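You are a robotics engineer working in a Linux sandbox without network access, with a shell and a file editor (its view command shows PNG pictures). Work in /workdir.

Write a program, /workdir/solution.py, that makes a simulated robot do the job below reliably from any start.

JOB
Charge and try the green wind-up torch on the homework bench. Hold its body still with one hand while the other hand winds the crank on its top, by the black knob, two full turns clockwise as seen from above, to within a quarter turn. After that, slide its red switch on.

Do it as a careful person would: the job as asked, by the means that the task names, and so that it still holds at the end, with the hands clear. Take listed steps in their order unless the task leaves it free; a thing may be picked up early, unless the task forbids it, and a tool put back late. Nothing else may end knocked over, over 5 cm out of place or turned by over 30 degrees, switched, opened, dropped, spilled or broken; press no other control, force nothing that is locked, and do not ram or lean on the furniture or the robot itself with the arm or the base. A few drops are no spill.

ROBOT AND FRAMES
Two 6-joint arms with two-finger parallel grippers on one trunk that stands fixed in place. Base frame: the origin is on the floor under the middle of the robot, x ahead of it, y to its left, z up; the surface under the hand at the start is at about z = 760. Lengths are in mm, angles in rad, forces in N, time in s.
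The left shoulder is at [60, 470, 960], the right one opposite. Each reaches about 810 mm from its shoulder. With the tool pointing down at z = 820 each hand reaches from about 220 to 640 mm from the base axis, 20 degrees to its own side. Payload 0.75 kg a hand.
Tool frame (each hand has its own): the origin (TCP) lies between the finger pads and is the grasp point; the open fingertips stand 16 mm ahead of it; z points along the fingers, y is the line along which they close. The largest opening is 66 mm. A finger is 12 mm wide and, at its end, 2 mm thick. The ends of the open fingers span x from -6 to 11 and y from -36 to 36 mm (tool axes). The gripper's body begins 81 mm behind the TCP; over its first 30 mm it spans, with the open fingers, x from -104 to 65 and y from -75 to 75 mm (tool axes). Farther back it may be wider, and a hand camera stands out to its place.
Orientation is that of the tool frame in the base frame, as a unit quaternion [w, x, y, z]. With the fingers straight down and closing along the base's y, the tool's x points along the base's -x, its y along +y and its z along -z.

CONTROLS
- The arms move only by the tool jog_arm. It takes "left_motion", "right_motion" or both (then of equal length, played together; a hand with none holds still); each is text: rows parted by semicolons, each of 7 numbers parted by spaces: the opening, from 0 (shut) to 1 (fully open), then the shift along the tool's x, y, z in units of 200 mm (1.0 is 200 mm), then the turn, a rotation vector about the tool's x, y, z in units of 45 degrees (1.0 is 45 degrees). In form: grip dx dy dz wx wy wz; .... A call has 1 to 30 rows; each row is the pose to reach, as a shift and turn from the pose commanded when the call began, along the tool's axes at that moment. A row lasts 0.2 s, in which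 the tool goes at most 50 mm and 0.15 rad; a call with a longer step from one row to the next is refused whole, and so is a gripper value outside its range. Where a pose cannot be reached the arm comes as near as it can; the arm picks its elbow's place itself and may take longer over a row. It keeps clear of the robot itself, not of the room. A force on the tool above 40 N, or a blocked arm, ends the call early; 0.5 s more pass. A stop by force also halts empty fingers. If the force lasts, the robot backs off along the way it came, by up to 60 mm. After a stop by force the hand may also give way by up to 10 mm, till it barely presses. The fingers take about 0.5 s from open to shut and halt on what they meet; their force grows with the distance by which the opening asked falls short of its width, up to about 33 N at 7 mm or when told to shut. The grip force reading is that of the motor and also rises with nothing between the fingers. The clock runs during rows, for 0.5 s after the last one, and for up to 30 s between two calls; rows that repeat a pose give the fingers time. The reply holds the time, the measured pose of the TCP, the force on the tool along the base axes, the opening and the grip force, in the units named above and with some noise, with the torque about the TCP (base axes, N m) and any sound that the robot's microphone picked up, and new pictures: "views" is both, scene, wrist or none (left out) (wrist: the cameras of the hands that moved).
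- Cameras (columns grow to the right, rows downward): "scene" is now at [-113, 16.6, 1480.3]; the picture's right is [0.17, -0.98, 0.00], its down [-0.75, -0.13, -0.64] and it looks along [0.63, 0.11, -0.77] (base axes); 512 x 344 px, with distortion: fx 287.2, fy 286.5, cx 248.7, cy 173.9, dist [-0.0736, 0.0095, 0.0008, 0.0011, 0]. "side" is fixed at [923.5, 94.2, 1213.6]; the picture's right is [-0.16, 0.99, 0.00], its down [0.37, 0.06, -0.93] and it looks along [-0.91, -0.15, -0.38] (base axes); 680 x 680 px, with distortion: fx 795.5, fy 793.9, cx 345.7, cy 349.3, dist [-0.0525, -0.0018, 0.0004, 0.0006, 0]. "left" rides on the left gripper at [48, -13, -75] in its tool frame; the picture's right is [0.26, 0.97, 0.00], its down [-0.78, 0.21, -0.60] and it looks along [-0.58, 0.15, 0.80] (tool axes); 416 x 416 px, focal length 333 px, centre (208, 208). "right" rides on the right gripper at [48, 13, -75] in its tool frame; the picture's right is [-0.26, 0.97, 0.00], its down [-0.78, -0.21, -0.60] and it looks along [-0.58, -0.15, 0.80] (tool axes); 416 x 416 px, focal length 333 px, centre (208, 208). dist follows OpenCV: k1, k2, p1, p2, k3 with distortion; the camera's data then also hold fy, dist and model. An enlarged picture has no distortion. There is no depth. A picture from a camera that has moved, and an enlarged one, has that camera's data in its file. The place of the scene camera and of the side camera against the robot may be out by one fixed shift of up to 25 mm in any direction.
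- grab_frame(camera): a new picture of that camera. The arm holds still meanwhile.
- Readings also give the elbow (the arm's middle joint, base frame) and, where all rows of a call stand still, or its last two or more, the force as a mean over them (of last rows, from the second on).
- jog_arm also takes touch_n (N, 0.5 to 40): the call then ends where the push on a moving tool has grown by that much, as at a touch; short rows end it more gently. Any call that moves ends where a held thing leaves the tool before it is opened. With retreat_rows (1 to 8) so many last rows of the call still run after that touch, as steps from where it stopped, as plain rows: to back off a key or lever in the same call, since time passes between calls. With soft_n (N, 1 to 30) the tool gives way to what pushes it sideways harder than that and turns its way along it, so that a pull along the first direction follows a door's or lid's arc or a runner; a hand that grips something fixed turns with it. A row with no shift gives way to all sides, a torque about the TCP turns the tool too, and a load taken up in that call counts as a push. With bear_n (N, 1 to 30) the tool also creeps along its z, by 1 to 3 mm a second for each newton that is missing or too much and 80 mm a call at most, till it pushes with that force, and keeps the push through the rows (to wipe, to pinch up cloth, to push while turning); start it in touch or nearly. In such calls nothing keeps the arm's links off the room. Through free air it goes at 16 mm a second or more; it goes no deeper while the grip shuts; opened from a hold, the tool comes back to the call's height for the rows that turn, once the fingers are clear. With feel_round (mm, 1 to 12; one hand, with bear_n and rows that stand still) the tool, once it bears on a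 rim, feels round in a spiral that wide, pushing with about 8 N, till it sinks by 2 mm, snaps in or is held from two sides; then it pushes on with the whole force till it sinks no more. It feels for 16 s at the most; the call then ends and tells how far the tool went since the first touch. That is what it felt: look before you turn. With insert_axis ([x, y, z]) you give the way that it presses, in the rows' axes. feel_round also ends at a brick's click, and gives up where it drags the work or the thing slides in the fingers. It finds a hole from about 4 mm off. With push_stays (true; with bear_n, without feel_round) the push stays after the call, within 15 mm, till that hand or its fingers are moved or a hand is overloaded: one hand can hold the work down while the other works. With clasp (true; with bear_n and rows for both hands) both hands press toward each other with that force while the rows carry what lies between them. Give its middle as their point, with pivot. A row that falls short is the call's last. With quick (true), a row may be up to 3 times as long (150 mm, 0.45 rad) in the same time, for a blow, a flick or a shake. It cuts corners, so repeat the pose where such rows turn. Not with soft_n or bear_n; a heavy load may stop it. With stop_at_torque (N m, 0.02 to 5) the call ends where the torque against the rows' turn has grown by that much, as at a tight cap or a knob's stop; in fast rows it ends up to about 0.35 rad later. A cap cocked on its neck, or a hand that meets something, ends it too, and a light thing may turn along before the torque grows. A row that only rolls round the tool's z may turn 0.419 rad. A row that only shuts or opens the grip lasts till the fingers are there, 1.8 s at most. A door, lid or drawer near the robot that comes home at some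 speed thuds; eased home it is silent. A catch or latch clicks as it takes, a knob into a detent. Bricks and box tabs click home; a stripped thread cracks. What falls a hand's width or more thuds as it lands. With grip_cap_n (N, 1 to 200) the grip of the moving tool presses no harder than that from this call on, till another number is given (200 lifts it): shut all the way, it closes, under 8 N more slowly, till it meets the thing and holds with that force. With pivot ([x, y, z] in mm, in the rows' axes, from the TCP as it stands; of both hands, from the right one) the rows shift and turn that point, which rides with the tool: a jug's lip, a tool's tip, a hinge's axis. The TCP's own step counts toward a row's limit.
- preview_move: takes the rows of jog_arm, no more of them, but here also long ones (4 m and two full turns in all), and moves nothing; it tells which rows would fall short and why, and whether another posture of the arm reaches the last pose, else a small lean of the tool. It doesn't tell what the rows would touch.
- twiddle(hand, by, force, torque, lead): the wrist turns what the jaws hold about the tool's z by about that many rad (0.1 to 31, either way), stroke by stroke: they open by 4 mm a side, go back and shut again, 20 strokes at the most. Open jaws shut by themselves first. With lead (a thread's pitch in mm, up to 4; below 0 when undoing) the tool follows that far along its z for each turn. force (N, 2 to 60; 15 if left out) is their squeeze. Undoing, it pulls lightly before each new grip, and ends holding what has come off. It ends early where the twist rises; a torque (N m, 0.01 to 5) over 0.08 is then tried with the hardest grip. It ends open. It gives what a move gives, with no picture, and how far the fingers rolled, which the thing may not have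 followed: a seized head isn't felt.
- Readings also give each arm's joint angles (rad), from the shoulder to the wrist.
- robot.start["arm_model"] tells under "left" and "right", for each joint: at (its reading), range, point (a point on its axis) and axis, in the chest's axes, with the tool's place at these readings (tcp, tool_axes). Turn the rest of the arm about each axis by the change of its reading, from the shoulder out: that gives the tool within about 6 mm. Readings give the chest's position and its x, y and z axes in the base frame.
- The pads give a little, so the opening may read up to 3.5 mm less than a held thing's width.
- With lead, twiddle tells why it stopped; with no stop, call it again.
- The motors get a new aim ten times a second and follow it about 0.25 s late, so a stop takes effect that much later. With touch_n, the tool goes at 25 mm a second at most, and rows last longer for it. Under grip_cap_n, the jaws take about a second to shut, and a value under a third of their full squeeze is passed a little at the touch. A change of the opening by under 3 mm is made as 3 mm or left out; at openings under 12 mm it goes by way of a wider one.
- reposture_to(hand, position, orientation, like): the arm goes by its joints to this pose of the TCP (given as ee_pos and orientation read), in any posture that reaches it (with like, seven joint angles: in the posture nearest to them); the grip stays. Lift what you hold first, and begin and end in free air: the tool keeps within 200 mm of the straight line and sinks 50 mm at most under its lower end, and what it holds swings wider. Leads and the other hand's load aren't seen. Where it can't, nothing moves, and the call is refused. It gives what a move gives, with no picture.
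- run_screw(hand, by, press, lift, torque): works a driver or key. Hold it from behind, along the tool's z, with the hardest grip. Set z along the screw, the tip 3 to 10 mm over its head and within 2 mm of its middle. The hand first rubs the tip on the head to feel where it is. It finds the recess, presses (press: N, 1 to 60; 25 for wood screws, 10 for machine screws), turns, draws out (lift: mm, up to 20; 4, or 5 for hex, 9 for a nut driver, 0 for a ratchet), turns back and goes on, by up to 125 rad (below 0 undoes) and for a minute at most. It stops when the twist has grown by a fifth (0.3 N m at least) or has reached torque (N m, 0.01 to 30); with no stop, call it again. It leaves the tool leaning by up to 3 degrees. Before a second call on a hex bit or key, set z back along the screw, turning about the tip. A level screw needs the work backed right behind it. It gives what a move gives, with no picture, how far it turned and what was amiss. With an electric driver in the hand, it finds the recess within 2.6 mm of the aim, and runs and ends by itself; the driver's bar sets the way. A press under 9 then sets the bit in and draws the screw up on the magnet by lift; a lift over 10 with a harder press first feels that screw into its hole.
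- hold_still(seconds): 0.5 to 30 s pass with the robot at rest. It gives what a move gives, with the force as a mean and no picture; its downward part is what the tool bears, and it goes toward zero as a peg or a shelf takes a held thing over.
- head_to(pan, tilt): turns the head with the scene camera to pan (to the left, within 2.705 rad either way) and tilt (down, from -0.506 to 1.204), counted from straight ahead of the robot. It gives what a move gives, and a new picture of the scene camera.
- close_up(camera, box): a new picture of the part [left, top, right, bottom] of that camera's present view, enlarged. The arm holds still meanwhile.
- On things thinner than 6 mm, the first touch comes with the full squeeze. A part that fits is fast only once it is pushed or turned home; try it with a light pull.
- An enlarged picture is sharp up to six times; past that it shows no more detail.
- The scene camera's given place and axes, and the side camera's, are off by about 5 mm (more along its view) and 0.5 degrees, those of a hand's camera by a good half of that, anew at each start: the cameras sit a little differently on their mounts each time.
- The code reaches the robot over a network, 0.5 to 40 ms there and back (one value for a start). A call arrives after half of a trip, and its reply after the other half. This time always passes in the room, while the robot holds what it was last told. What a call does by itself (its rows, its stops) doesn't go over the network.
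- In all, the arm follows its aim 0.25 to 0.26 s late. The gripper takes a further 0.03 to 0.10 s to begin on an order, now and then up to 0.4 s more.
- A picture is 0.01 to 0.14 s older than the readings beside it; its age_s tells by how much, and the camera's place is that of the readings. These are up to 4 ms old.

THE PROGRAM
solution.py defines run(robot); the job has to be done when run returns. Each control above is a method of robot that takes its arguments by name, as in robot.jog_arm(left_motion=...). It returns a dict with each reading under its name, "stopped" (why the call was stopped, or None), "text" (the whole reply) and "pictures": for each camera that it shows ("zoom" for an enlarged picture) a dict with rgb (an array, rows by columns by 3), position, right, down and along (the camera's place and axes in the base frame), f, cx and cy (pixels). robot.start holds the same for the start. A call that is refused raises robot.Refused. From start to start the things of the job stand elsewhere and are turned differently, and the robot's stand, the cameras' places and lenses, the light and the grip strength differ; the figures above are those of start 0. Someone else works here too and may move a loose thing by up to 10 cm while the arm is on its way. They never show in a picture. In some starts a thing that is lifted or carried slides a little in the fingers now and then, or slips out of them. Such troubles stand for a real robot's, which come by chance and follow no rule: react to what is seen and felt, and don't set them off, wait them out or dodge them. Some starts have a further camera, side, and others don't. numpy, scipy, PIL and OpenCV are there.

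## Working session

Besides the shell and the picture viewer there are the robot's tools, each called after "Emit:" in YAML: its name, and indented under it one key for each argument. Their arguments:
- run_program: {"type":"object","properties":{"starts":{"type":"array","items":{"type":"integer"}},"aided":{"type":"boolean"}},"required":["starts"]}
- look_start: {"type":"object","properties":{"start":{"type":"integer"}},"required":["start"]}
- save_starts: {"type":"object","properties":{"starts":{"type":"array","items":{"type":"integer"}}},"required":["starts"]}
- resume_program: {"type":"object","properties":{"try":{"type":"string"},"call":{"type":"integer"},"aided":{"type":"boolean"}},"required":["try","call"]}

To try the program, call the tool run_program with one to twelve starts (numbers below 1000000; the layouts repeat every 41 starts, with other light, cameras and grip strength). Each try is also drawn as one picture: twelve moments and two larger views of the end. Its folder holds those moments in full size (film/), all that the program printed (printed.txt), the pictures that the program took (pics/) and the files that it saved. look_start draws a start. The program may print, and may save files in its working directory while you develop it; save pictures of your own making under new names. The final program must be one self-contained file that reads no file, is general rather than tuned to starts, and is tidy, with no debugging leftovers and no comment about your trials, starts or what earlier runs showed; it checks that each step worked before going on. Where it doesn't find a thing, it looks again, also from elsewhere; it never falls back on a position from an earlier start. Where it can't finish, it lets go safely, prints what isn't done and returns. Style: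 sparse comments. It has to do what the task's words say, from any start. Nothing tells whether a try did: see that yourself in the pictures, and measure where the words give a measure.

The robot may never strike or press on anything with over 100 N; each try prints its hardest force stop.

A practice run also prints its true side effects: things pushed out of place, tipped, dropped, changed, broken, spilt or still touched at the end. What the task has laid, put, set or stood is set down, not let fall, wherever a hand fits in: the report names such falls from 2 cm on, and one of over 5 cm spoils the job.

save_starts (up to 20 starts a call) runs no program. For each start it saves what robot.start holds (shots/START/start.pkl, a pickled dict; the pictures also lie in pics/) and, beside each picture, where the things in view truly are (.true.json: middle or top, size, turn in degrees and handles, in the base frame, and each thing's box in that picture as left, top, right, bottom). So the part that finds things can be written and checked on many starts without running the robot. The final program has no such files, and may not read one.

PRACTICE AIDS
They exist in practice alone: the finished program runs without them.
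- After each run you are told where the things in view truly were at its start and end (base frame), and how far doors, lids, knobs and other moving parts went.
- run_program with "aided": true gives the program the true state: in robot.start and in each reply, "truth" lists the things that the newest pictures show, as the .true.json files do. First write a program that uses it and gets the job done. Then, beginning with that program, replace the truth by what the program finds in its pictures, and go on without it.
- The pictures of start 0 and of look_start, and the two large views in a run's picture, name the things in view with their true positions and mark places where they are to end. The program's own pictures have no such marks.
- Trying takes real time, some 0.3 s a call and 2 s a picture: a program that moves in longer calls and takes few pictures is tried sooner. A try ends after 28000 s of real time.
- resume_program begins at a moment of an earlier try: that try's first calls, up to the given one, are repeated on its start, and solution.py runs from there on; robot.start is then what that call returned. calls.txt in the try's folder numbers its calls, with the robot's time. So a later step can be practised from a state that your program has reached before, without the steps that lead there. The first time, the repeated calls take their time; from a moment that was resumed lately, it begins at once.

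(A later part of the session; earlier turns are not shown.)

View /workdir/dev/m.png

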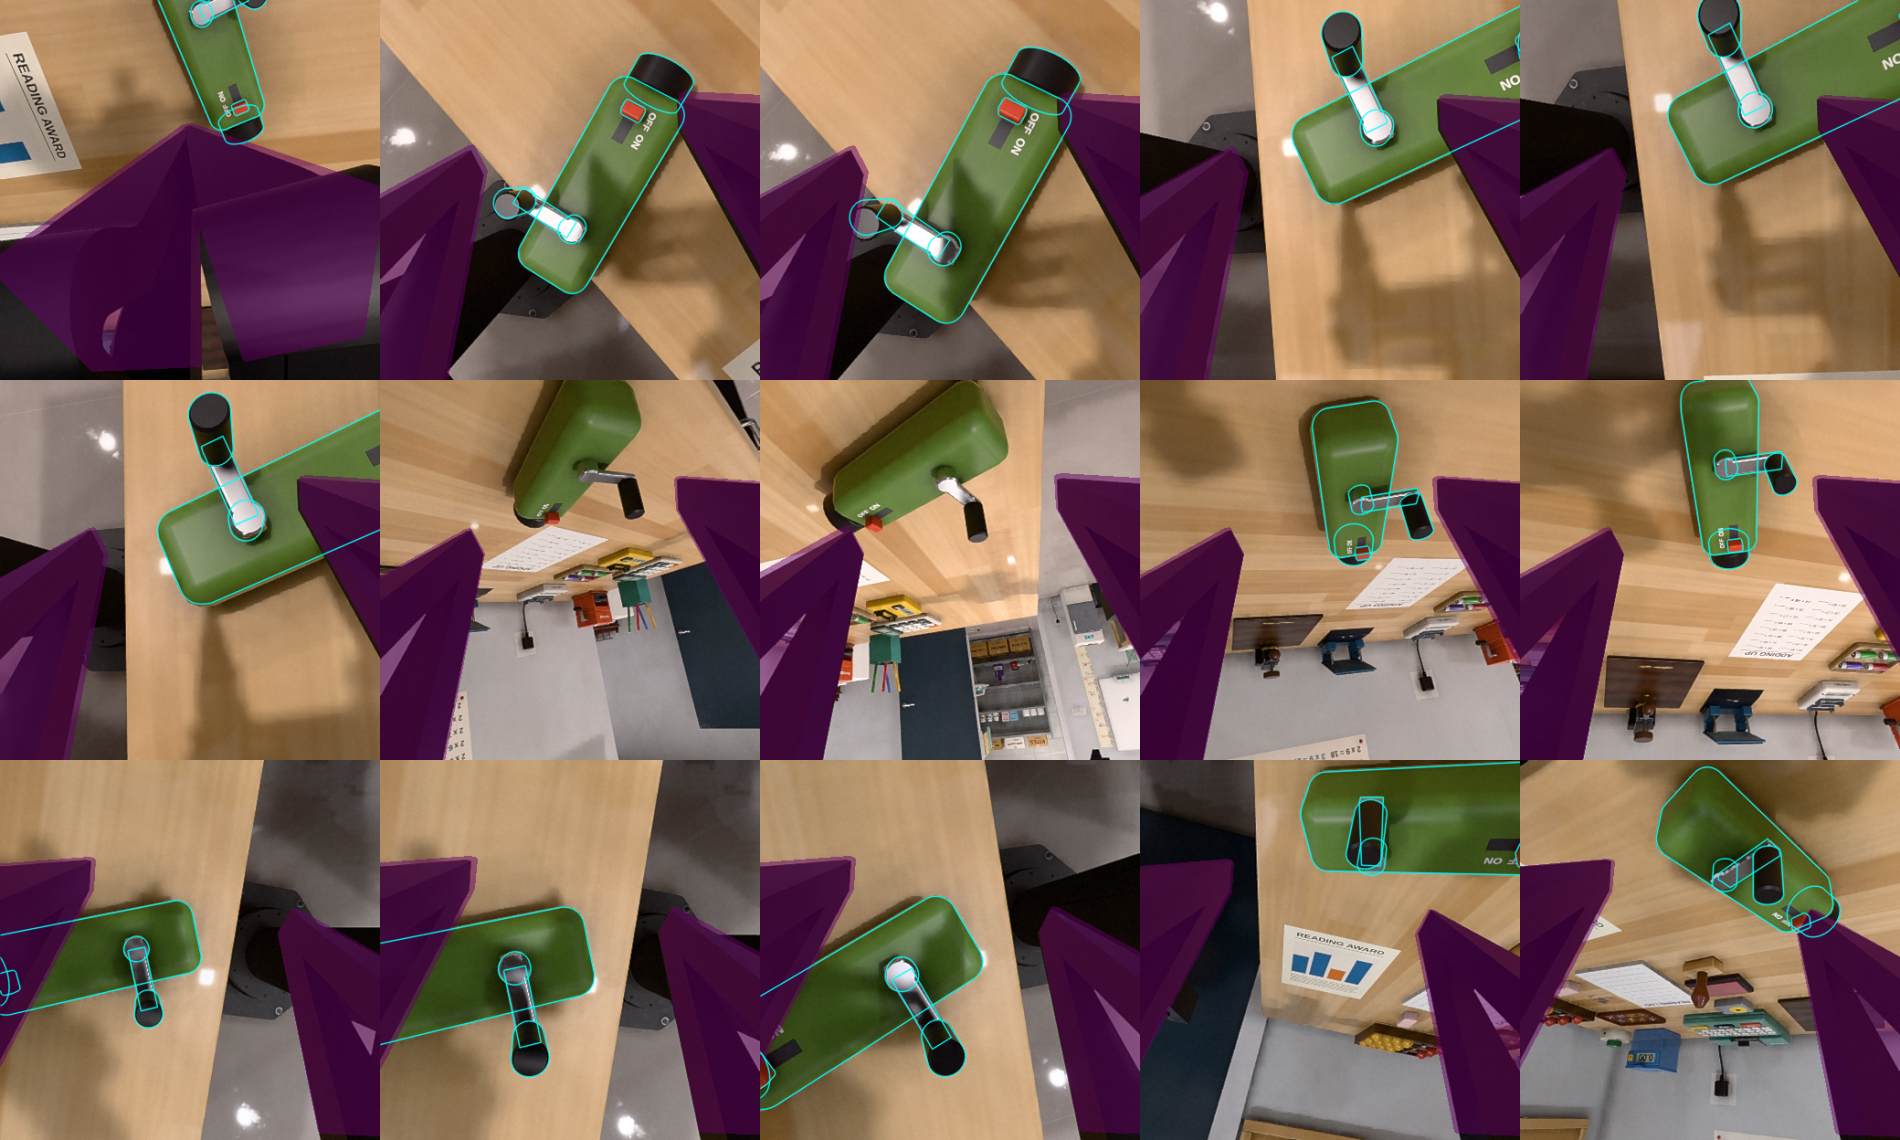

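```bash
cd /workdir && ls -la . src dev runs && cat src/10_geometry.py
```

```text
.:
total 40
drwxr-xr-x  8 agent agent 4096 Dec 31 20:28 .
drwxr-xr-x 22 root  root  4096 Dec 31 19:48 ..
drwxr-xr-x  2 agent agent 4096 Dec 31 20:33 dev
drwxr-xr-x  2 agent agent 4096 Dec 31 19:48 pics
drwxr-xr-x  7 agent agent 4096 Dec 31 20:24 runs
drwxr-xr-x 43 agent agent 4096 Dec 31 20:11 shots
-rw-r--r--  1 agent agent 4520 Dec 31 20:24 solution.py
drwxr-xr-x  2 agent agent 4096 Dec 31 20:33 src
drwxr-xr-x  3 agent agent 4096 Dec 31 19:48 start0

dev:
total 3604
drwxr-xr-x 2 agent agent    4096 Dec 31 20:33 .
drwxr-xr-x 8 agent agent    4096 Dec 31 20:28 ..
-rw-r--r-- 1 agent agent     382 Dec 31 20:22 a1.py
-rw-r--r-- 1 agent agent    3342 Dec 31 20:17 base.py
-rw-r--r-- 1 agent agent    2096 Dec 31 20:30 camoff.npy
-rw-r--r-- 1 agent agent    1041 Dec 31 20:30 col.py
-rw-r--r-- 1 agent agent    1361 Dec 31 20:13 e1.py
-rw-r--r-- 1 agent agent    1442 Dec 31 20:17 e2.py
-rw-r--r-- 1 agent agent    1178 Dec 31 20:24 e3.py
-rw-r--r-- 1 agent agent    1222 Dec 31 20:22 feas.py
-rw-r--r-- 1 agent agent    3703 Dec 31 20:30 fitfinger.py
-rw-r--r-- 1 agent agent    6060 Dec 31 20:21 fitmodel.py
-rw-r--r-- 1 agent agent     797 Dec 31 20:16 kin0.py
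-rw-r--r-- 1 agent agent 2725704 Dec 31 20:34 m.png
-rw-r--r-- 1 agent agent  886904 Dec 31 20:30 m2.png
-rw-r--r-- 1 agent agent     703 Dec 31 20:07 mont.py
-rw-r--r-- 1 agent agent    1073 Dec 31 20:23 rect.py
-rw-r--r-- 1 agent agent    1591 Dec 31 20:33 tv.py
-rw-r--r-- 1 agent agent    1365 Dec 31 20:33 tv2.py

runs:
total 28
drwxr-xr-x 7 agent agent 4096 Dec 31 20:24 .
drwxr-xr-x 8 agent agent 4096 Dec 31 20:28 ..
drwxr-xr-x 3 agent agent 4096 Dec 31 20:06 002_start1
drwxr-xr-x 4 agent agent 4096 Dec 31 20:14 005_start0
drwxr-xr-x 4 agent agent 4096 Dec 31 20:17 006_start0
drwxr-xr-x 4 agent agent 4096 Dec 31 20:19 007_start0
drwxr-xr-x 4 agent agent 4096 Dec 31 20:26 008_start1

src:
total 32
drwxr-xr-x 2 agent agent  4096 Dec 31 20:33 .
drwxr-xr-x 8 agent agent  4096 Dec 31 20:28 ..
-rw-r--r-- 1 agent agent  6490 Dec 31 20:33 10_geometry.py
-rw-r--r-- 1 agent agent 14307 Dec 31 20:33 20_vision.py
"""Wind the torch's crank two turns clockwise while holding its body, then slide its switch on.

Lengths are in mm, angles in rad. Poses are 4 x 4 matrices. The torch's frame lies on the bench
under its middle, with x from the lens to the crank end.
"""
import itertools

import cv2
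import numpy as np
from scipy.spatial.transform import Rotation

BENCH = 760.0
HANDS = {"left": -1, "right": 1}
OTHER = {"left": "right", "right": "left"}
rad = np.radians


class Unfinished(Exception):
    """The job cannot be carried on."""


# ---------------------------------------------------------------- poses

def turn(x=0.0, y=0.0, z=0.0):
    return Rotation.from_rotvec([x, y, z]).as_matrix()


def rotvec(matrix):
    return Rotation.from_matrix(matrix[:3, :3]).as_rotvec()


def pose(rotation=np.eye(3), position=(0, 0, 0)):
    result = np.eye(4)
    result[:3, :3], result[:3, 3] = rotation, position
    return result


def shifted(frame, by):
    return pose(position=by) @ frame


def apply(frame, points):
    return np.asarray(points) @ np.swapaxes(frame[..., :3, :3], -1, -2) + frame[..., None, :3, 3]


def lying(x, y, yaw):
    return pose(turn(z=yaw), (x, y, BENCH))


def heading(frame):
    return np.arctan2(frame[1, 0], frame[0, 0])


def levelled(frame):
    return lying(frame[0, 3], frame[1, 3], heading(frame))


def wrap(angle):
    return (angle + np.pi) % (2 * np.pi) - np.pi


def apart(a, b):
    return np.linalg.norm(a[:3, 3] - b[:3, 3]), np.linalg.norm(rotvec(a[:3, :3].T @ b[:3, :3]))


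def line(a, b, step=20.0, angle=0.08):
    """Evenly spaced poses after a, up to b."""
    way, spin = b[:3, 3] - a[:3, 3], rotvec(a[:3, :3].T @ b[:3, :3])
    count = max(1, int(np.ceil(max(np.linalg.norm(way) / step, np.linalg.norm(spin) / angle))))
    return [pose(a[:3, :3] @ turn(*(spin * s)), a[:3, 3] + way * s) for s in np.arange(1, count + 1) / count]


# ---------------------------------------------------------------- arm kinematics

SHOULDER = np.array([60.0, -470.0, 960.0])
UPPER_ARM, ELBOW_BEND, FOREARM, WRIST = 305.85, 0.196, 300.0, 199.7


def forward(hand, q):
    swing = turn(z=q[0])
    forearm = swing @ turn(y=q[1] + q[2])
    tool = forearm @ turn(z=q[3]) @ turn(y=q[4]) @ turn(z=q[5])
    elbow = SHOULDER * [1, HANDS[hand], 1] + UPPER_ARM * (swing @ turn(y=q[1] + ELBOW_BEND))[:, 2]
    return pose(tool, elbow + FOREARM * forearm[:, 2] + WRIST * tool[:, 2])


def inverse(hand, tool):
    """Joint angles for a pose or a stack of poses, elbow up and wrist bent down."""
    tool = np.asarray(tool)
    x, y, z = np.moveaxis(tool[..., :3, 3] - WRIST * tool[..., :3, 2] - SHOULDER * [1, HANDS[hand], 1], -1, 0)
    swing, chord, span = np.arctan2(y, x), np.arctan2(np.hypot(x, y), z), np.sqrt(x * x + y * y + z * z)
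    upper = chord - np.arccos(np.clip((UPPER_ARM**2 + span**2 - FOREARM**2) / (2 * UPPER_ARM * span), -1, 1))
    lower = chord + np.arccos(np.clip((FOREARM**2 + span**2 - UPPER_ARM**2) / (2 * FOREARM * span), -1, 1))
    along = np.stack([np.cos(swing) * np.sin(lower), np.sin(swing) * np.sin(lower), np.cos(lower)], -1)
    across = np.stack([-np.sin(swing), np.cos(swing), 0 * swing], -1)
    m = np.stack([np.cross(across, along), across, along], -2) @ tool[..., :3, :3]
    return np.stack([swing, upper - ELBOW_BEND, lower - upper + ELBOW_BEND, np.arctan2(m[..., 1, 2], m[..., 0, 2]),
                     np.arccos(np.clip(m[..., 2, 2], -1, 1)), np.arctan2(m[..., 2, 1], -m[..., 2, 0])], -1)


def joint_room(q):
    """Roughly the angle left before a joint's end, the stretched arm or the straight wrist."""
    q = np.moveaxis(q, -1, 0)
    return np.min([1.7 - abs(q[0]), 1.17 - q[1], 0.6 * (q[2] - 0.3), 2.9 - q[2], 0.7 * (2.95 - abs(q[3])),
                   0.7 * (q[4] - 0.15), 2.12 - q[4], 0.7 * (2.95 - abs(q[5]))], 0)


# ---------------------------------------------------------------- shapes

def ball(count):
    k = np.arange(count) + 0.5
    z = 1 - 2 * k / count
    return np.c_[np.sqrt(1 - z * z) * np.cos(2.4 * k), np.sqrt(1 - z * z) * np.sin(2.4 * k), z]


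def corners(*spans):
    return np.array(list(itertools.product(*spans)), float)


def rounded_box(centre, half, radius, count):
    dots = ball(count)
    return np.array(centre) + np.sign(dots) * (np.array(half) - radius) + radius * dots


def cylinder(radius, low, high):
    a = np.linspace(0, 2 * np.pi, 32, endpoint=False)
    return np.vstack([np.c_[radius * np.cos(a), radius * np.sin(a), np.full(32, z)] for z in (low, high)])


BODY_WIDTH, BODY_TOP = 55.0, 45.0
PIVOT, THROW, KNOB_WIDTH, KNOB_TOP = np.array([38.5, 0.0, 0.0]), 35.0, 16.0, 88.0
SWITCH, SWITCH_HALF, SWITCH_TRAVEL = np.array([-43.8, -4.0, 50.7]), (4.0, 6.9, 5.9), 14.0
BODY_DOTS = rounded_box((8.5, 0, 22.5), (74.8, 27.2, 22.3), 12.0, 700)
HEAD_DOTS = cylinder(21.0, -83.7, -64.0)[:, [2, 0, 1]] + [0, 0, 22.5]
SWITCH_DOTS = rounded_box(SWITCH, SWITCH_HALF, 2.0, 160)
KNOB_DOTS, HUB_DOTS = cylinder(7.9, 60.0, KNOB_TOP) + [THROW, 0, 0], cylinder(8.0, BODY_TOP, 59.0)
LEVER_DOTS = corners((0, THROW + 5), (-5.5, 5.5), (54, 59))


def knob_at(crank):
    return PIVOT + THROW * np.array([np.cos(crank), np.sin(crank), 0])


def torch_parts(crank, slide):
    """Each convex part of the torch as points in its frame."""
    lever = pose(turn(z=crank), PIVOT)
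    return {"body": BODY_DOTS, "head": HEAD_DOTS, "switch": SWITCH_DOTS + [slide, 0, 0],
            "knob": apply(lever, KNOB_DOTS), "lever": apply(lever, LEVER_DOTS), "hub": apply(lever, HUB_DOTS)}


PAD = np.array([4.0, 0.0, 10.0])
HAND_BLOCKS = [corners((-30, 30), (-77, 77), (-106, -81)), corners((-35, 35), (-35, 35), (-230, -100)),
               corners((45, 65), (-23, 23), (-92, -70)),
               np.array([[x, y, z] for x, z in ((-104, -108), (-93, -92), (-30, -110), (-61, -142)) for y in (-23, 23)])]


def finger(side, gap):
    outline = np.array([[-0.9, -0.4, 15.5], [8.9, -0.4, 15.5], [-0.9, 1.1, 15.5], [8.9, 1.1, 15.5],
                        [-20.9, 5.0, -40.5], [24.0, 5.0, -40.5], [-17.0, 28.4, -40.5], [19.2, 28.4, -40.5]])
    return (outline + [0, gap / 2, 0]) * [1, side, 1]


def finger_root(side, gap):
    return (corners((-24, 28), (5, 27), (-81, -40)) + [0, gap / 2, 0]) * [1, side, 1]


def grip_pose(point, pointing, tilt, camera_up):
    """Tool pose with the pads at the point and the fingers tilted towards the given direction."""
    rotation = turn(z=pointing) @ turn(y=np.pi - tilt) @ turn(z=np.pi * camera_up)
    return pose(rotation, np.asarray(point) - rotation @ PAD)
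```

```bash
cd /workdir && cat src/20_vision.py && cat dev/base.py dev/tv.py dev/tv2.py dev/mont.py
```

```text
# ---------------------------------------------------------------- pictures

def is_green(c):
    return (c[..., 1] > 1.05 * c[..., 0] + 2) & (c[..., 1] > 1.3 * c[..., 2]) & (c[..., 1] > 25)


def is_red(c):
    return (c[..., 0] > 1.9 * c[..., 1] + 10) & (c[..., 0] > 1.9 * c[..., 2]) & (c[..., 0] > 60)


def is_wood(c):
    r, g, b = np.moveaxis(c, -1, 0)
    return (r > 1.08 * g) & (r < 1.65 * g) & (g > 1.16 * b) & (g < 2.6 * b) & (r > 65)


def is_black(c):
    return (c.max(-1) < 75) & ~is_green(c)


# For each colour: its test, the channel weights that set it off, and the least step at an edge.
EDGES = {"green": (is_green, (-1.0, 1.3, -0.3), 14), "red": (is_red, (1.0, -1.0, 0.0), 30),
         "black": (is_black, (-0.5, -0.5, 0.0), 25)}
PART_COLOURS = {"body": "green", "switch": "red", "knob": "black", "head": "black"}
COVERED_BY = {"body": ("head", "switch", "knob", "lever", "hub"), "switch": ("knob", "lever", "hub"),
              "knob": ("lever",), "head": ("body", "switch", "knob")}


class View:
    """An undistorted picture, its camera, and the pixels that the robot's hands hide."""

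    def __init__(self, picture):
        rgb = np.ascontiguousarray(picture["rgb"])
        self.focal = np.array([picture["f"], picture.get("fy") or picture["f"]])
        self.centre = np.array([picture["cx"], picture["cy"]])
        if picture.get("dist") is not None:
            matrix = np.array([[self.focal[0], 0, self.centre[0]], [0, self.focal[1], self.centre[1]], [0, 0, 1]])
            rgb = cv2.undistort(rgb, matrix, np.array(picture["dist"], float))
        self.rgb = rgb.astype(np.float32)
        axes = np.array([picture["right"], picture["down"], picture["along"]]).T
        self.camera = pose(Rotation.from_matrix(axes).as_matrix(), picture["position"])
        self.hidden = np.zeros(rgb.shape[:2], bool)

    def depth(self, points):
        return (points - self.camera[:3, 3]) @ self.camera[:3, 2]

    def project(self, points):
        local = (points - self.camera[:3, 3]) @ self.camera[:3, :3]
        return local[..., :2] / np.maximum(local[..., 2:], 5.0) * self.focal + self.centre

    def ground(self, pixel, height):
        ray = self.camera[:3, :3] @ np.append((pixel - self.centre) / self.focal, 1)
        return self.camera[:3, 3] + ray * (height - self.camera[2, 3]) / min(ray[2], -1e-3)

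    def sample(self, pixels, image=None, outside=0):
        image = self.rgb if image is None else image.astype(np.float32)
        maps = np.clip(pixels, -9, 9999).astype(np.float32)
        return cv2.remap(image, maps[..., 0], maps[..., 1], cv2.INTER_LINEAR, borderValue=(outside,) * 3)

    def region(self, points, grow=0):
        mask = np.zeros(self.hidden.shape, np.uint8)
        if (self.depth(points) > 5).any():
            hull = cv2.convexHull(np.round(self.project(points)).astype(np.int32))
            cv2.fillConvexPoly(mask, hull, 1)
            if grow >= 1:
                cv2.polylines(mask, [hull], True, 1, 2 * int(min(grow, 60)))
        return mask > 0

    def hide(self, points, margin):
        self.hidden |= self.region(points, margin * self.focal[0] / max(self.depth(points).mean(), 40))

    def outline(self, points, spacing):
        """Points along a convex part's silhouette, with their pixels and outward normals."""
        points = points[self.depth(points) > 15]
        if len(points) < 4:
            return np.zeros((0, 3)), np.zeros((0, 2)), np.zeros((0, 2))
        order = cv2.convexHull(self.project(points).astype(np.float32), returnPoints=False)[:, 0]
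        ring = points[np.append(order, order[0])]
        pixels, depth = self.project(ring), self.depth(ring)
        sides = np.diff(pixels, axis=0)
        lengths = np.linalg.norm(sides, axis=1) + 1e-9
        ends = np.cumsum(lengths)
        marks = np.arange(spacing / 2, ends[-1], spacing)
        i = np.searchsorted(ends, marks)
        share = 1 - (ends[i] - marks) / lengths[i]
        share = share / depth[i + 1] / (share / depth[i + 1] + (1 - share) / depth[i])
        spots = ring[i] + share[:, None] * (ring[i + 1] - ring[i])
        return spots, self.project(spots), sides[i][:, ::-1] * [1, -1] / lengths[i, None]

    def edges(self, points, colour, reach, spacing, covered):
        """Where a part's silhouette really runs: model points, found pixels, normals, and how many were sought."""
        spots, pixels, normals = self.outline(points, spacing)
        if len(spots):
            free = self.sample(pixels[:, None] + np.array([-3, 0, 3])[:, None] * normals[:, None], covered, 1).max(1) == 0
            spots, pixels, normals = spots[free], pixels[free], normals[free]
        if not len(spots):
            return spots, pixels, normals, 0
        test, weights, least = EDGES[colour]
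        steps = np.arange(-reach - 4, reach + 4.1, 0.5)
        places = pixels[:, None] + steps[:, None] * normals[:, None]
        colours, blocked = self.sample(places), self.sample(places, self.hidden, 1) > 0
        level, inside = colours @ np.array(weights), test(colours)
        drop = level[:, :-6] - level[:, 6:]
        fits = inside[:, :-16] & inside[:, 2:-14] & ~inside[:, 14:-2] & ~inside[:, 16:]
        fits &= ~blocked[:, :-16] & ~blocked[:, 16:] & (drop[:, 5:-5] > least)
        score = fits * drop[:, 5:-5] * (1 - 0.3 * abs(steps[8:-8]) / reach)
        window = score.argmax(1)[:, None] + np.arange(11)
        peak = np.take_along_axis(drop, window, 1)
        peak = np.maximum(peak - 0.6 * peak.max(1, keepdims=True), 0) + 1e-9
        offset = (peak * steps[window + 3]).sum(1) / peak.sum(1)
        found = score.max(1) > 0
        return spots[found], (pixels + offset[:, None] * normals)[found], normals[found], len(spots)


def solve(misfit, start, mean, spread, scale):
    """Robust least squares with a Gaussian prior; gives the values, their covariance and the last misfits."""
    values = np.array(start, float)
    for _ in range(4):
        errors = misfit(values)
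        slope = np.stack([(misfit(values + 0.01 * step) - errors) / 0.01 for step in np.eye(len(values))], 1)
        weights = 1 / (1 + (errors / scale) ** 2) / max(scale, 1.0) ** 2
        normal = slope.T @ (slope * weights[:, None]) + np.diag(1 / spread**2)
        values -= np.linalg.solve(normal, slope.T @ (errors * weights) + (values - mean) / spread**2)
    return values, np.linalg.inv(normal), misfit(values)


def mount_offset(view, tool, gap):
    """How far a hand's camera sits off its nominal place (tool axes), from the outline of the open fingers."""
    fingers = [finger(side, gap) for side in (-1, 1)]
    covered = np.zeros(view.hidden.shape, bool)
    covered[int(0.8 * len(covered)):] = True
    best, best_count = None, 0
    for start in ((0, 0, 0), (2, 0, 3), (-2, 0, -3), (0, 3, 0), (0, -3, 0)):
        offset = np.array(start, float)
        for reach in (16, 9, 5, 3):
            found = [view.edges(apply(tool, f - offset), "black", reach, 5, covered) for f in fingers]
            spots, pixels, normals = (np.concatenate([f[k] for f in found]) for k in range(3))
            spots = spots + tool[:3, :3] @ offset

            def misfit(values):
                return ((view.project(spots - tool[:3, :3] @ values) - pixels) * normals).sum(1)

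            offset, _, errors = solve(misfit, offset, 0, np.full(3, 3.0), max(reach / 4, 0.7))
        count = (abs(errors) < 1).sum()
        if count > max(best_count, 0.45 * sum(f[3] for f in found)) and abs(offset).max() < 12:
            best, best_count = offset, count
    return best


class Sighting:
    """The torch as one picture shows it: its frame, the crank's angle and the switch's travel."""

    def __init__(self, frame, crank, slide):
        self.frame, self.crank, self.slide = frame, crank, slide
        self.matched = dict.fromkeys(PART_COLOURS, 0)
        self.sought = dict.fromkeys(PART_COLOURS, 0)
        self.doubt = np.full(8, np.inf)

    def shows(self, part, least, share=0.5):
        return self.matched[part] >= max(least, share * self.sought[part])

    def sound(self):
        return self.shows("body", 20, 0.55) and self.doubt[:2].max() < 2.5


def fit_outline(view, guess, slack, reaches):
    """Fit the torch's silhouettes to a picture. slack: how far its height (mm) and tilt (degrees) may be off."""
    middle = np.array([0.0, 0.0, 35.0])
    anchor = apply(guess.frame, middle)[0]
    spread = np.array([25, 25, slack[0], slack[1], slack[1], 12, 20, 8], float)

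    def state(v):
        rotation = guess.frame[:3, :3] @ turn(*rad(v[3:6]))
        frame = pose(rotation, anchor + guess.frame[:3, :3] @ v[:3] - rotation @ middle)
        return frame, guess.crank + rad(v[6]), guess.slide + v[7]

    def carrier(part, frame, crank, slide):
        if part == "knob":
            return frame @ pose(position=knob_at(crank))
        return frame @ pose(position=(slide, 0, 0)) if part == "switch" else frame

    values = np.zeros(8)
    for reach in reaches:
        now = state(values)
        parts = {name: apply(now[0], dots) for name, dots in torch_parts(*now[1:]).items()}
        regions = {name: view.region(dots, 2) for name, dots in parts.items()}
        found = {}
        for name, colour in PART_COLOURS.items():
            covered = np.any([view.hidden] + [regions[other] for other in COVERED_BY[name]], 0)
            spots, pixels, normals, sought = view.edges(parts[name], colour, reach, 6 if name == "body" else 4, covered)
            found[name] = apply(np.linalg.inv(carrier(name, *now)), spots), pixels, normals, sought

        def misfit(v):
            moved = state(v)
            return np.concatenate([((view.project(apply(carrier(name, *moved), spots)) - pixels) * normals).sum(1)
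                                   for name, (spots, pixels, normals, _) in found.items()])

        values, covariance, errors = solve(misfit, values, 0, spread, max(reach / 4, 0.8))
    result = Sighting(*state(values))
    result.doubt = np.sqrt(np.diag(covariance))
    for name, part_errors in zip(found, np.split(errors, np.cumsum([len(f[0]) for f in found.values()]))):
        result.matched[name], result.sought[name] = int((abs(part_errors) < 1.6).sum()), found[name][3]
    return result


def rough_frames(view, near, reach, yaws, slide):
    """The likeliest flat poses of the torch near a place, by matching its silhouette in a plan view."""
    cell, height, half = 2.5, BENCH + 35, 56
    more = int(reach / cell)
    seen = ~view.hidden
    green, wood = is_green(view.rgb) * seen * 1.0, is_wood(view.rgb) * seen * 1.0
    black, red = is_black(view.rgb) * seen * 1.0, is_red(view.rgb) * seen * 1.0
    evidence = {"body": green - 0.8 * (seen - green) + 0.5 * black, "switch": 4 * red - green, "head": 0.6 * black - green}
    axis = np.arange(-half - more, half + more + 1) * cell
    grid = np.stack(np.broadcast_arrays(near[0] + axis[None], near[1] + axis[:, None], height), -1)
    plans = {name: view.sample(view.project(grid), image) for name, image in evidence.items()}
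    eye, results = view.camera[:3, 3], []
    for yaw in yaws:
        parts, shapes = torch_parts(0, slide), {}
        for name in evidence:
            rays = apply(lying(near[0], near[1], yaw), parts[name]) - eye
            plan = (eye + rays * (height - eye[2]) / np.minimum(rays[:, 2:], -10))[:, :2] - near[:2]
            hull = cv2.convexHull(np.round(plan / cell + half).astype(np.int32))
            shapes[name] = cv2.fillConvexPoly(np.zeros((2 * half + 1,) * 2, np.float32), hull, 1)
        shapes["head"] *= 1 - shapes["body"]
        shapes["body"] *= 1 - shapes["switch"]
        score = sum(cv2.matchTemplate(plans[name], shapes[name], cv2.TM_CCORR) for name in evidence)
        _, value, _, (i, j) = cv2.minMaxLoc(score)
        results.append((value, lying(near[0] + (i - more) * cell, near[1] + (j - more) * cell, yaw)))
    return [frame for _, frame in sorted(results, key=lambda r: -r[0])]


def rough_crank(view, frame, angles):
    """The angle at which the picture best shows a bare lever and a black knob."""
    lever = corners(np.linspace(11, 27, 6), (-2.5, 0, 2.5), (59,))
    knob = corners(THROW + np.array([-4, 0, 4]), (-4, 0, 4), (66, 76, 86))
    coloured = is_green(view.rgb) | is_wood(view.rgb)
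    bare = np.where(view.hidden, 0.5, ~coloured)
    black = np.where(view.hidden, 0.5, 0.5 * is_black(view.rgb) + 0.5 * ~coloured)
    frames = np.array([frame @ pose(turn(z=a), PIVOT) for a in angles])
    score = sum(view.sample(view.project(apply(frames, dots)), image, 0.5).mean(1)
                for dots, image in ((lever, bare), (knob, black)))
    best = score >= score.max() - 0.03
    close = best & (abs(wrap(angles - angles[score.argmax()])) < 0.4)
    return angles[score.argmax()] + wrap(angles[close] - angles[score.argmax()]).mean()


def search(view, near, reach, yaws, crank_angles, slide, slack):
    """Find the torch around a place; None if no pose there matches the picture."""
    first = rough_frames(view, near, reach, yaws, slide)
    starts = [first[0]] + [f for f in first if abs(wrap(heading(f) - heading(first[0]))) > 2][:1]
    best = None
    for start in starts:
        frame = rough_frames(view, start[:3, 3], 20, heading(start) + rad(np.arange(-8, 9, 4)), slide)[0]
        seen = fit_outline(view, Sighting(frame, rough_crank(view, frame, crank_angles), slide), slack, (12, 7, 4))
        seen.crank = rough_crank(view, seen.frame, crank_angles)
        seen = fit_outline(view, seen, slack, (8, 5, 3, 3))
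        if seen.sound() and (best is None or sum(seen.matched.values()) > sum(best.matched.values())):
            best = seen
    return best


def green_places(view):
    """Bench positions of the green patches that are large enough to be the torch, largest first."""
    green = cv2.morphologyEx(is_green(view.rgb).astype(np.uint8), cv2.MORPH_CLOSE, np.ones((3, 3), np.uint8))
    _, _, stats, centres = cv2.connectedComponentsWithStats(green)
    places = []
    for area, centre in zip(stats[1:, cv2.CC_STAT_AREA], centres[1:]):
        place = view.ground(centre, BENCH + 30)
        size = area * (view.depth(place) / view.focal[0]) ** 2
        if 1200 < size < 25000 and np.hypot(*place[:2]) < 1100:
            places.append((size, place))
    return [place for _, place in sorted(places, key=lambda p: -p[0])]


import numpy as np, cv2, pickle, time
from scipy.spatial.transform import Rotation as Rot
np.set_printoptions(precision=2, suppress=True, linewidth=200)
def qmat(q): return Rot.from_quat([q[1],q[2],q[3],q[0]]).as_matrix()
def Rz(a): return Rot.from_euler('z',a).as_matrix()
def Ry(a): return Rot.from_euler('y',a).as_matrix()
def Rx(a): return Rot.from_euler('x',a).as_matrix()
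DOWN=np.diag([-1.,1,-1])
class Rig:
    def __init__(s,robot):
        s.robot=robot; s.last=robot.start; s.cmd={}; s.grip={}
        for h in('left','right'):
            s.cmd[h]=s.pose(h); s.grip[h]=1.
    def pose(s,h): return np.array(s.last[h+'_ee_pos'],float),qmat(s.last[h+'_orientation'])
    def rows(s,h,path,grip):
        p0,R0=s.cmd[h]
        return ';'.join(' '.join('%.5f'%v for v in [grip,*(R0.T@(p-p0)/200),*(Rot.from_matrix(R0.T@R).as_rotvec()/(np.pi/4))]) for p,R in path)
    def line(s,h,p,R,step=30,turn=.12,n=None):
        p0,R0=s.cmd[h]; w=Rot.from_matrix(R0.T@R).as_rotvec()
        n=n or max(1,int(np.ceil(max(np.linalg.norm(p-p0)/step,np.linalg.norm(w)/turn))))
        return [(p0+(p-p0)*k/n,R0@Rot.from_rotvec(w*k/n).as_matrix()) for k in range(1,n+1)]
    def follow(s,h,path,grip=None,**kw):
        if grip is not None: s.grip[h]=grip
        for i in range(0,len(path),30):
            part=path[i:i+30]
            s.last=s.robot.jog_arm(**{h+'_motion':s.rows(h,part,s.grip[h])},**kw)
            s.cmd[h]=part[-1]
            if s.last['stopped']:
                print('STOP',s.last['text']); s.cmd[h]=s.pose(h); break
        return s.last
    def move(s,h,p,R,grip=None,step=30,**kw):
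        return s.follow(h,s.line(h,np.array(p,float),R,step),grip,**kw)
    def err(s,h):
        p,R=s.pose(h); p0,R0=s.cmd[h]
        return p-p0, np.degrees(Rot.from_matrix(R@R0.T).as_rotvec())
def truth(r):
    t=r['truth']
    if isinstance(t,dict): t=t.get('things',t)
    return {x['name']:x for x in t}
SIDE={'left':-1,'right':1}
UP,OFF,FORE,HAND=305.85,0.196,300.,199.7
def fk(h,q):
    s=SIDE[h]; H=Rz(s*q[0])
    sh=np.array([60,-470*s,960.])
    el=sh+H@Ry(q[1]+OFF)@[0,0,UP]; F=H@Ry(q[1]+q[3]); wr=el+F@[0,0,FORE]
    R=F@Rz(s*q[4])@Ry(q[5])@Rz(s*q[6])
    return wr+R[:,2]*HAND,R
def ik(h,p,R,br=1):
    s=SIDE[h]; w=p-HAND*R[:,2]-[60,-470*s,960.]
    hd=np.arctan2(w[1],w[0]); r=np.hypot(w[0],w[1]); D=np.hypot(r,w[2])
    if D>UP+FORE-1: return None
    phi=np.arctan2(r,w[2]); a=np.arccos((UP**2+D*D-FORE**2)/(2*UP*D)); b=np.arccos((FORE**2+D*D-UP**2)/(2*FORE*D))
    q2=phi-a-OFF; q4=phi+b-q2; M=(Rz(hd)@Ry(phi+b)).T@R
    return np.array([s*hd,q2,0,q4,s*np.arctan2(br*M[1,2],br*M[0,2]),br*np.arccos(M[2,2]),s*np.arctan2(br*M[2,1],-br*M[2,0])])
def jmove(g,h,p,R,grip=None,br=1,**kw):
    q0=ik(h,*g.cmd[h],br=np.sign(g.last[h+'_joint angles'][5])); q1=ik(h,np.array(p,float),R,br)
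    print('jmove',h,q1)
    n=1
    while True:
        path=[fk(h,q0+(q1-q0)*k/n) for k in range(n+1)]
        if all(np.linalg.norm(a[0]-b[0])<35 and Rot.from_matrix(a[1].T@b[1]).magnitude()<.13 for a,b in zip(path,path[1:])): break
        n+=1
    r=g.follow(h,path[1:],grip,**kw)
    if 'reach' in r['text']: print([l for l in r['text'].split('\n') if 'reach' in l])
    return r
def aim(az,tilt,top):
    # az: heading the fingers point to; top: hand camera above
    return Rz(az)@Ry(-tilt)@DOWN@(Rz(np.pi) if top else np.eye(3))
import sys,pickle,json,time; sys.path.insert(0,'/workdir/dev')
exec(open('/workdir/src/10_geometry.py').read()+open('/workdir/src/20_vision.py').read())
from mont import mont
np.set_printoptions(precision=2, suppress=True, linewidth=200)
def toolpose(s,h):
    q=s[h+'_orientation']; return pose(Rotation.from_quat([*q[1:],q[0]]).as_matrix(),s[h+'_ee_pos'])
def draw(view,s,k=2):
    im=np.clip(view.rgb,0,255).astype(np.uint8)[...,::-1].copy(); im[view.hidden]=im[view.hidden]//2+np.array([50,0,50],np.uint8)
    im=cv2.resize(im,None,fx=k,fy=k,interpolation=cv2.INTER_CUBIC)
    if s is not None:
      for n,P in torch_parts(s.crank,s.slide).items():
        uv=view.project(apply(s.frame,P)); H=cv2.convexHull(np.round((uv*k+(k-1)/2)*16).astype(np.int32)); cv2.polylines(im,[H],True,(255,255,0),1,cv2.LINE_AA,4)
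    return im
ALL=rad(np.arange(0,360,10.)); CR=rad(np.arange(0,360,4.))
if __name__=='__main__':
    Dm=np.load('dev/camoff.npy'); E=[]
    for i in range(41):
        s=pickle.load(open(f'shots/{i}/start.pkl','rb')); t0=time.time()
        T={t['name']:t for t in json.load(open(f'shots/{i}/pics/000_scene.true.json'))['things']}['wind-up torch']
        offs=[mount_offset(View(s['pictures'][h]),toolpose(s,h),66) for h in HANDS]; t1=time.time()
        v=View(s['pictures']['scene']); pl=green_places(v); r=search(v,pl[0],40,ALL,CR,0,(1,.3))
        print(i,*offs,len(pl),(r.frame[:2,3]-T['centre'][:2],round(np.degrees(wrap(heading(r.frame)-rad(T['yaw']))),1),round(np.degrees(wrap(r.crank))),list(r.matched.values())) if r else None,'%.1f %.1f'%(t1-t0,time.time()-t1))
import sys; sys.path.insert(0,'/workdir/dev')
from tv import *
for i in range(41):
    s=pickle.load(open(f'shots/{i}/start.pkl','rb'))
    T={t['name']:t for t in json.load(open(f'shots/{i}/pics/000_scene.true.json'))['things']}['wind-up torch']
    v=View(s['pictures']['scene']); pl=green_places(v); f=rough_frames(v,pl[0],40,ALL,0)[0]
    print(i,(f[:2,3]-T['centre'][:2]).round(),round(np.degrees(wrap(heading(f)-rad(T['yaw'])))),end=' | ')
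print()
L=pickle.load(open('runs/007_start0/log.pkl','rb')); ims=[]
offs={'left':np.array([.05,-.21,.74]),'right':np.array([-1.69,-2.53,3.39])}
for k,l in enumerate(L):
    h=l['cam']
    if h not in HANDS: continue
    t0=time.time(); v=View(l['pic']); tool=toolpose(l['state'],h); v.camera[:3,3]+=tool[:3,:3]@offs[h]
    for sd in(-1,1):
        v.hide(apply(tool,finger(sd,l['state'][h+'_finger_gap'])),.6)
    tr=lying(385,-29,rad(-162)) if k<6 else lying(443,8,rad(-160))
    r=search(v,np.array([400,-10,760.]),110,ALL,CR,0,(12,3.5)); ims.append(draw(v,r,1))
    if r:
        true=tr@np.linalg.inv(r.frame)@tool
        print(k,h,'dp',true[:3,3]-tool[:3,3],'rot',np.degrees(rotvec(true[:3,:3]@tool[:3,:3].T)),'crank %.0f slide %.1f'%(np.degrees(wrap(r.crank)),r.slide),list(r.matched.values()),list(r.sought.values()),r.doubt.round(1),'%.1f'%(time.time()-t0))
    else: print(k,None)
mont(ims,'dev/m.png',5,380)
import sys, cv2, numpy as np
def mont(files, out, cols=4, size=None):
    ims=[cv2.imread(f) if isinstance(f,str) else f for f in files]
    ims=[i for i in ims if i is not None]
    if size: ims=[cv2.resize(i,(size,int(size*i.shape[0]/i.shape[1])),interpolation=cv2.INTER_AREA if size<i.shape[1] else cv2.INTER_CUBIC) for i in ims]
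    h=max(i.shape[0] for i in ims); w=max(i.shape[1] for i in ims)
    rows=(len(ims)+cols-1)//cols
    M=np.zeros((rows*h,cols*w,3),np.uint8)
    for k,i in enumerate(ims):
        r,c=divmod(k,cols); M[r*h:r*h+i.shape[0],c*w:c*w+i.shape[1]]=i
    cv2.imwrite(out,M)
if __name__=='__main__':
    mont(sys.argv[4:],sys.argv[1],int(sys.argv[2]),int(sys.argv[3]) or None)
```

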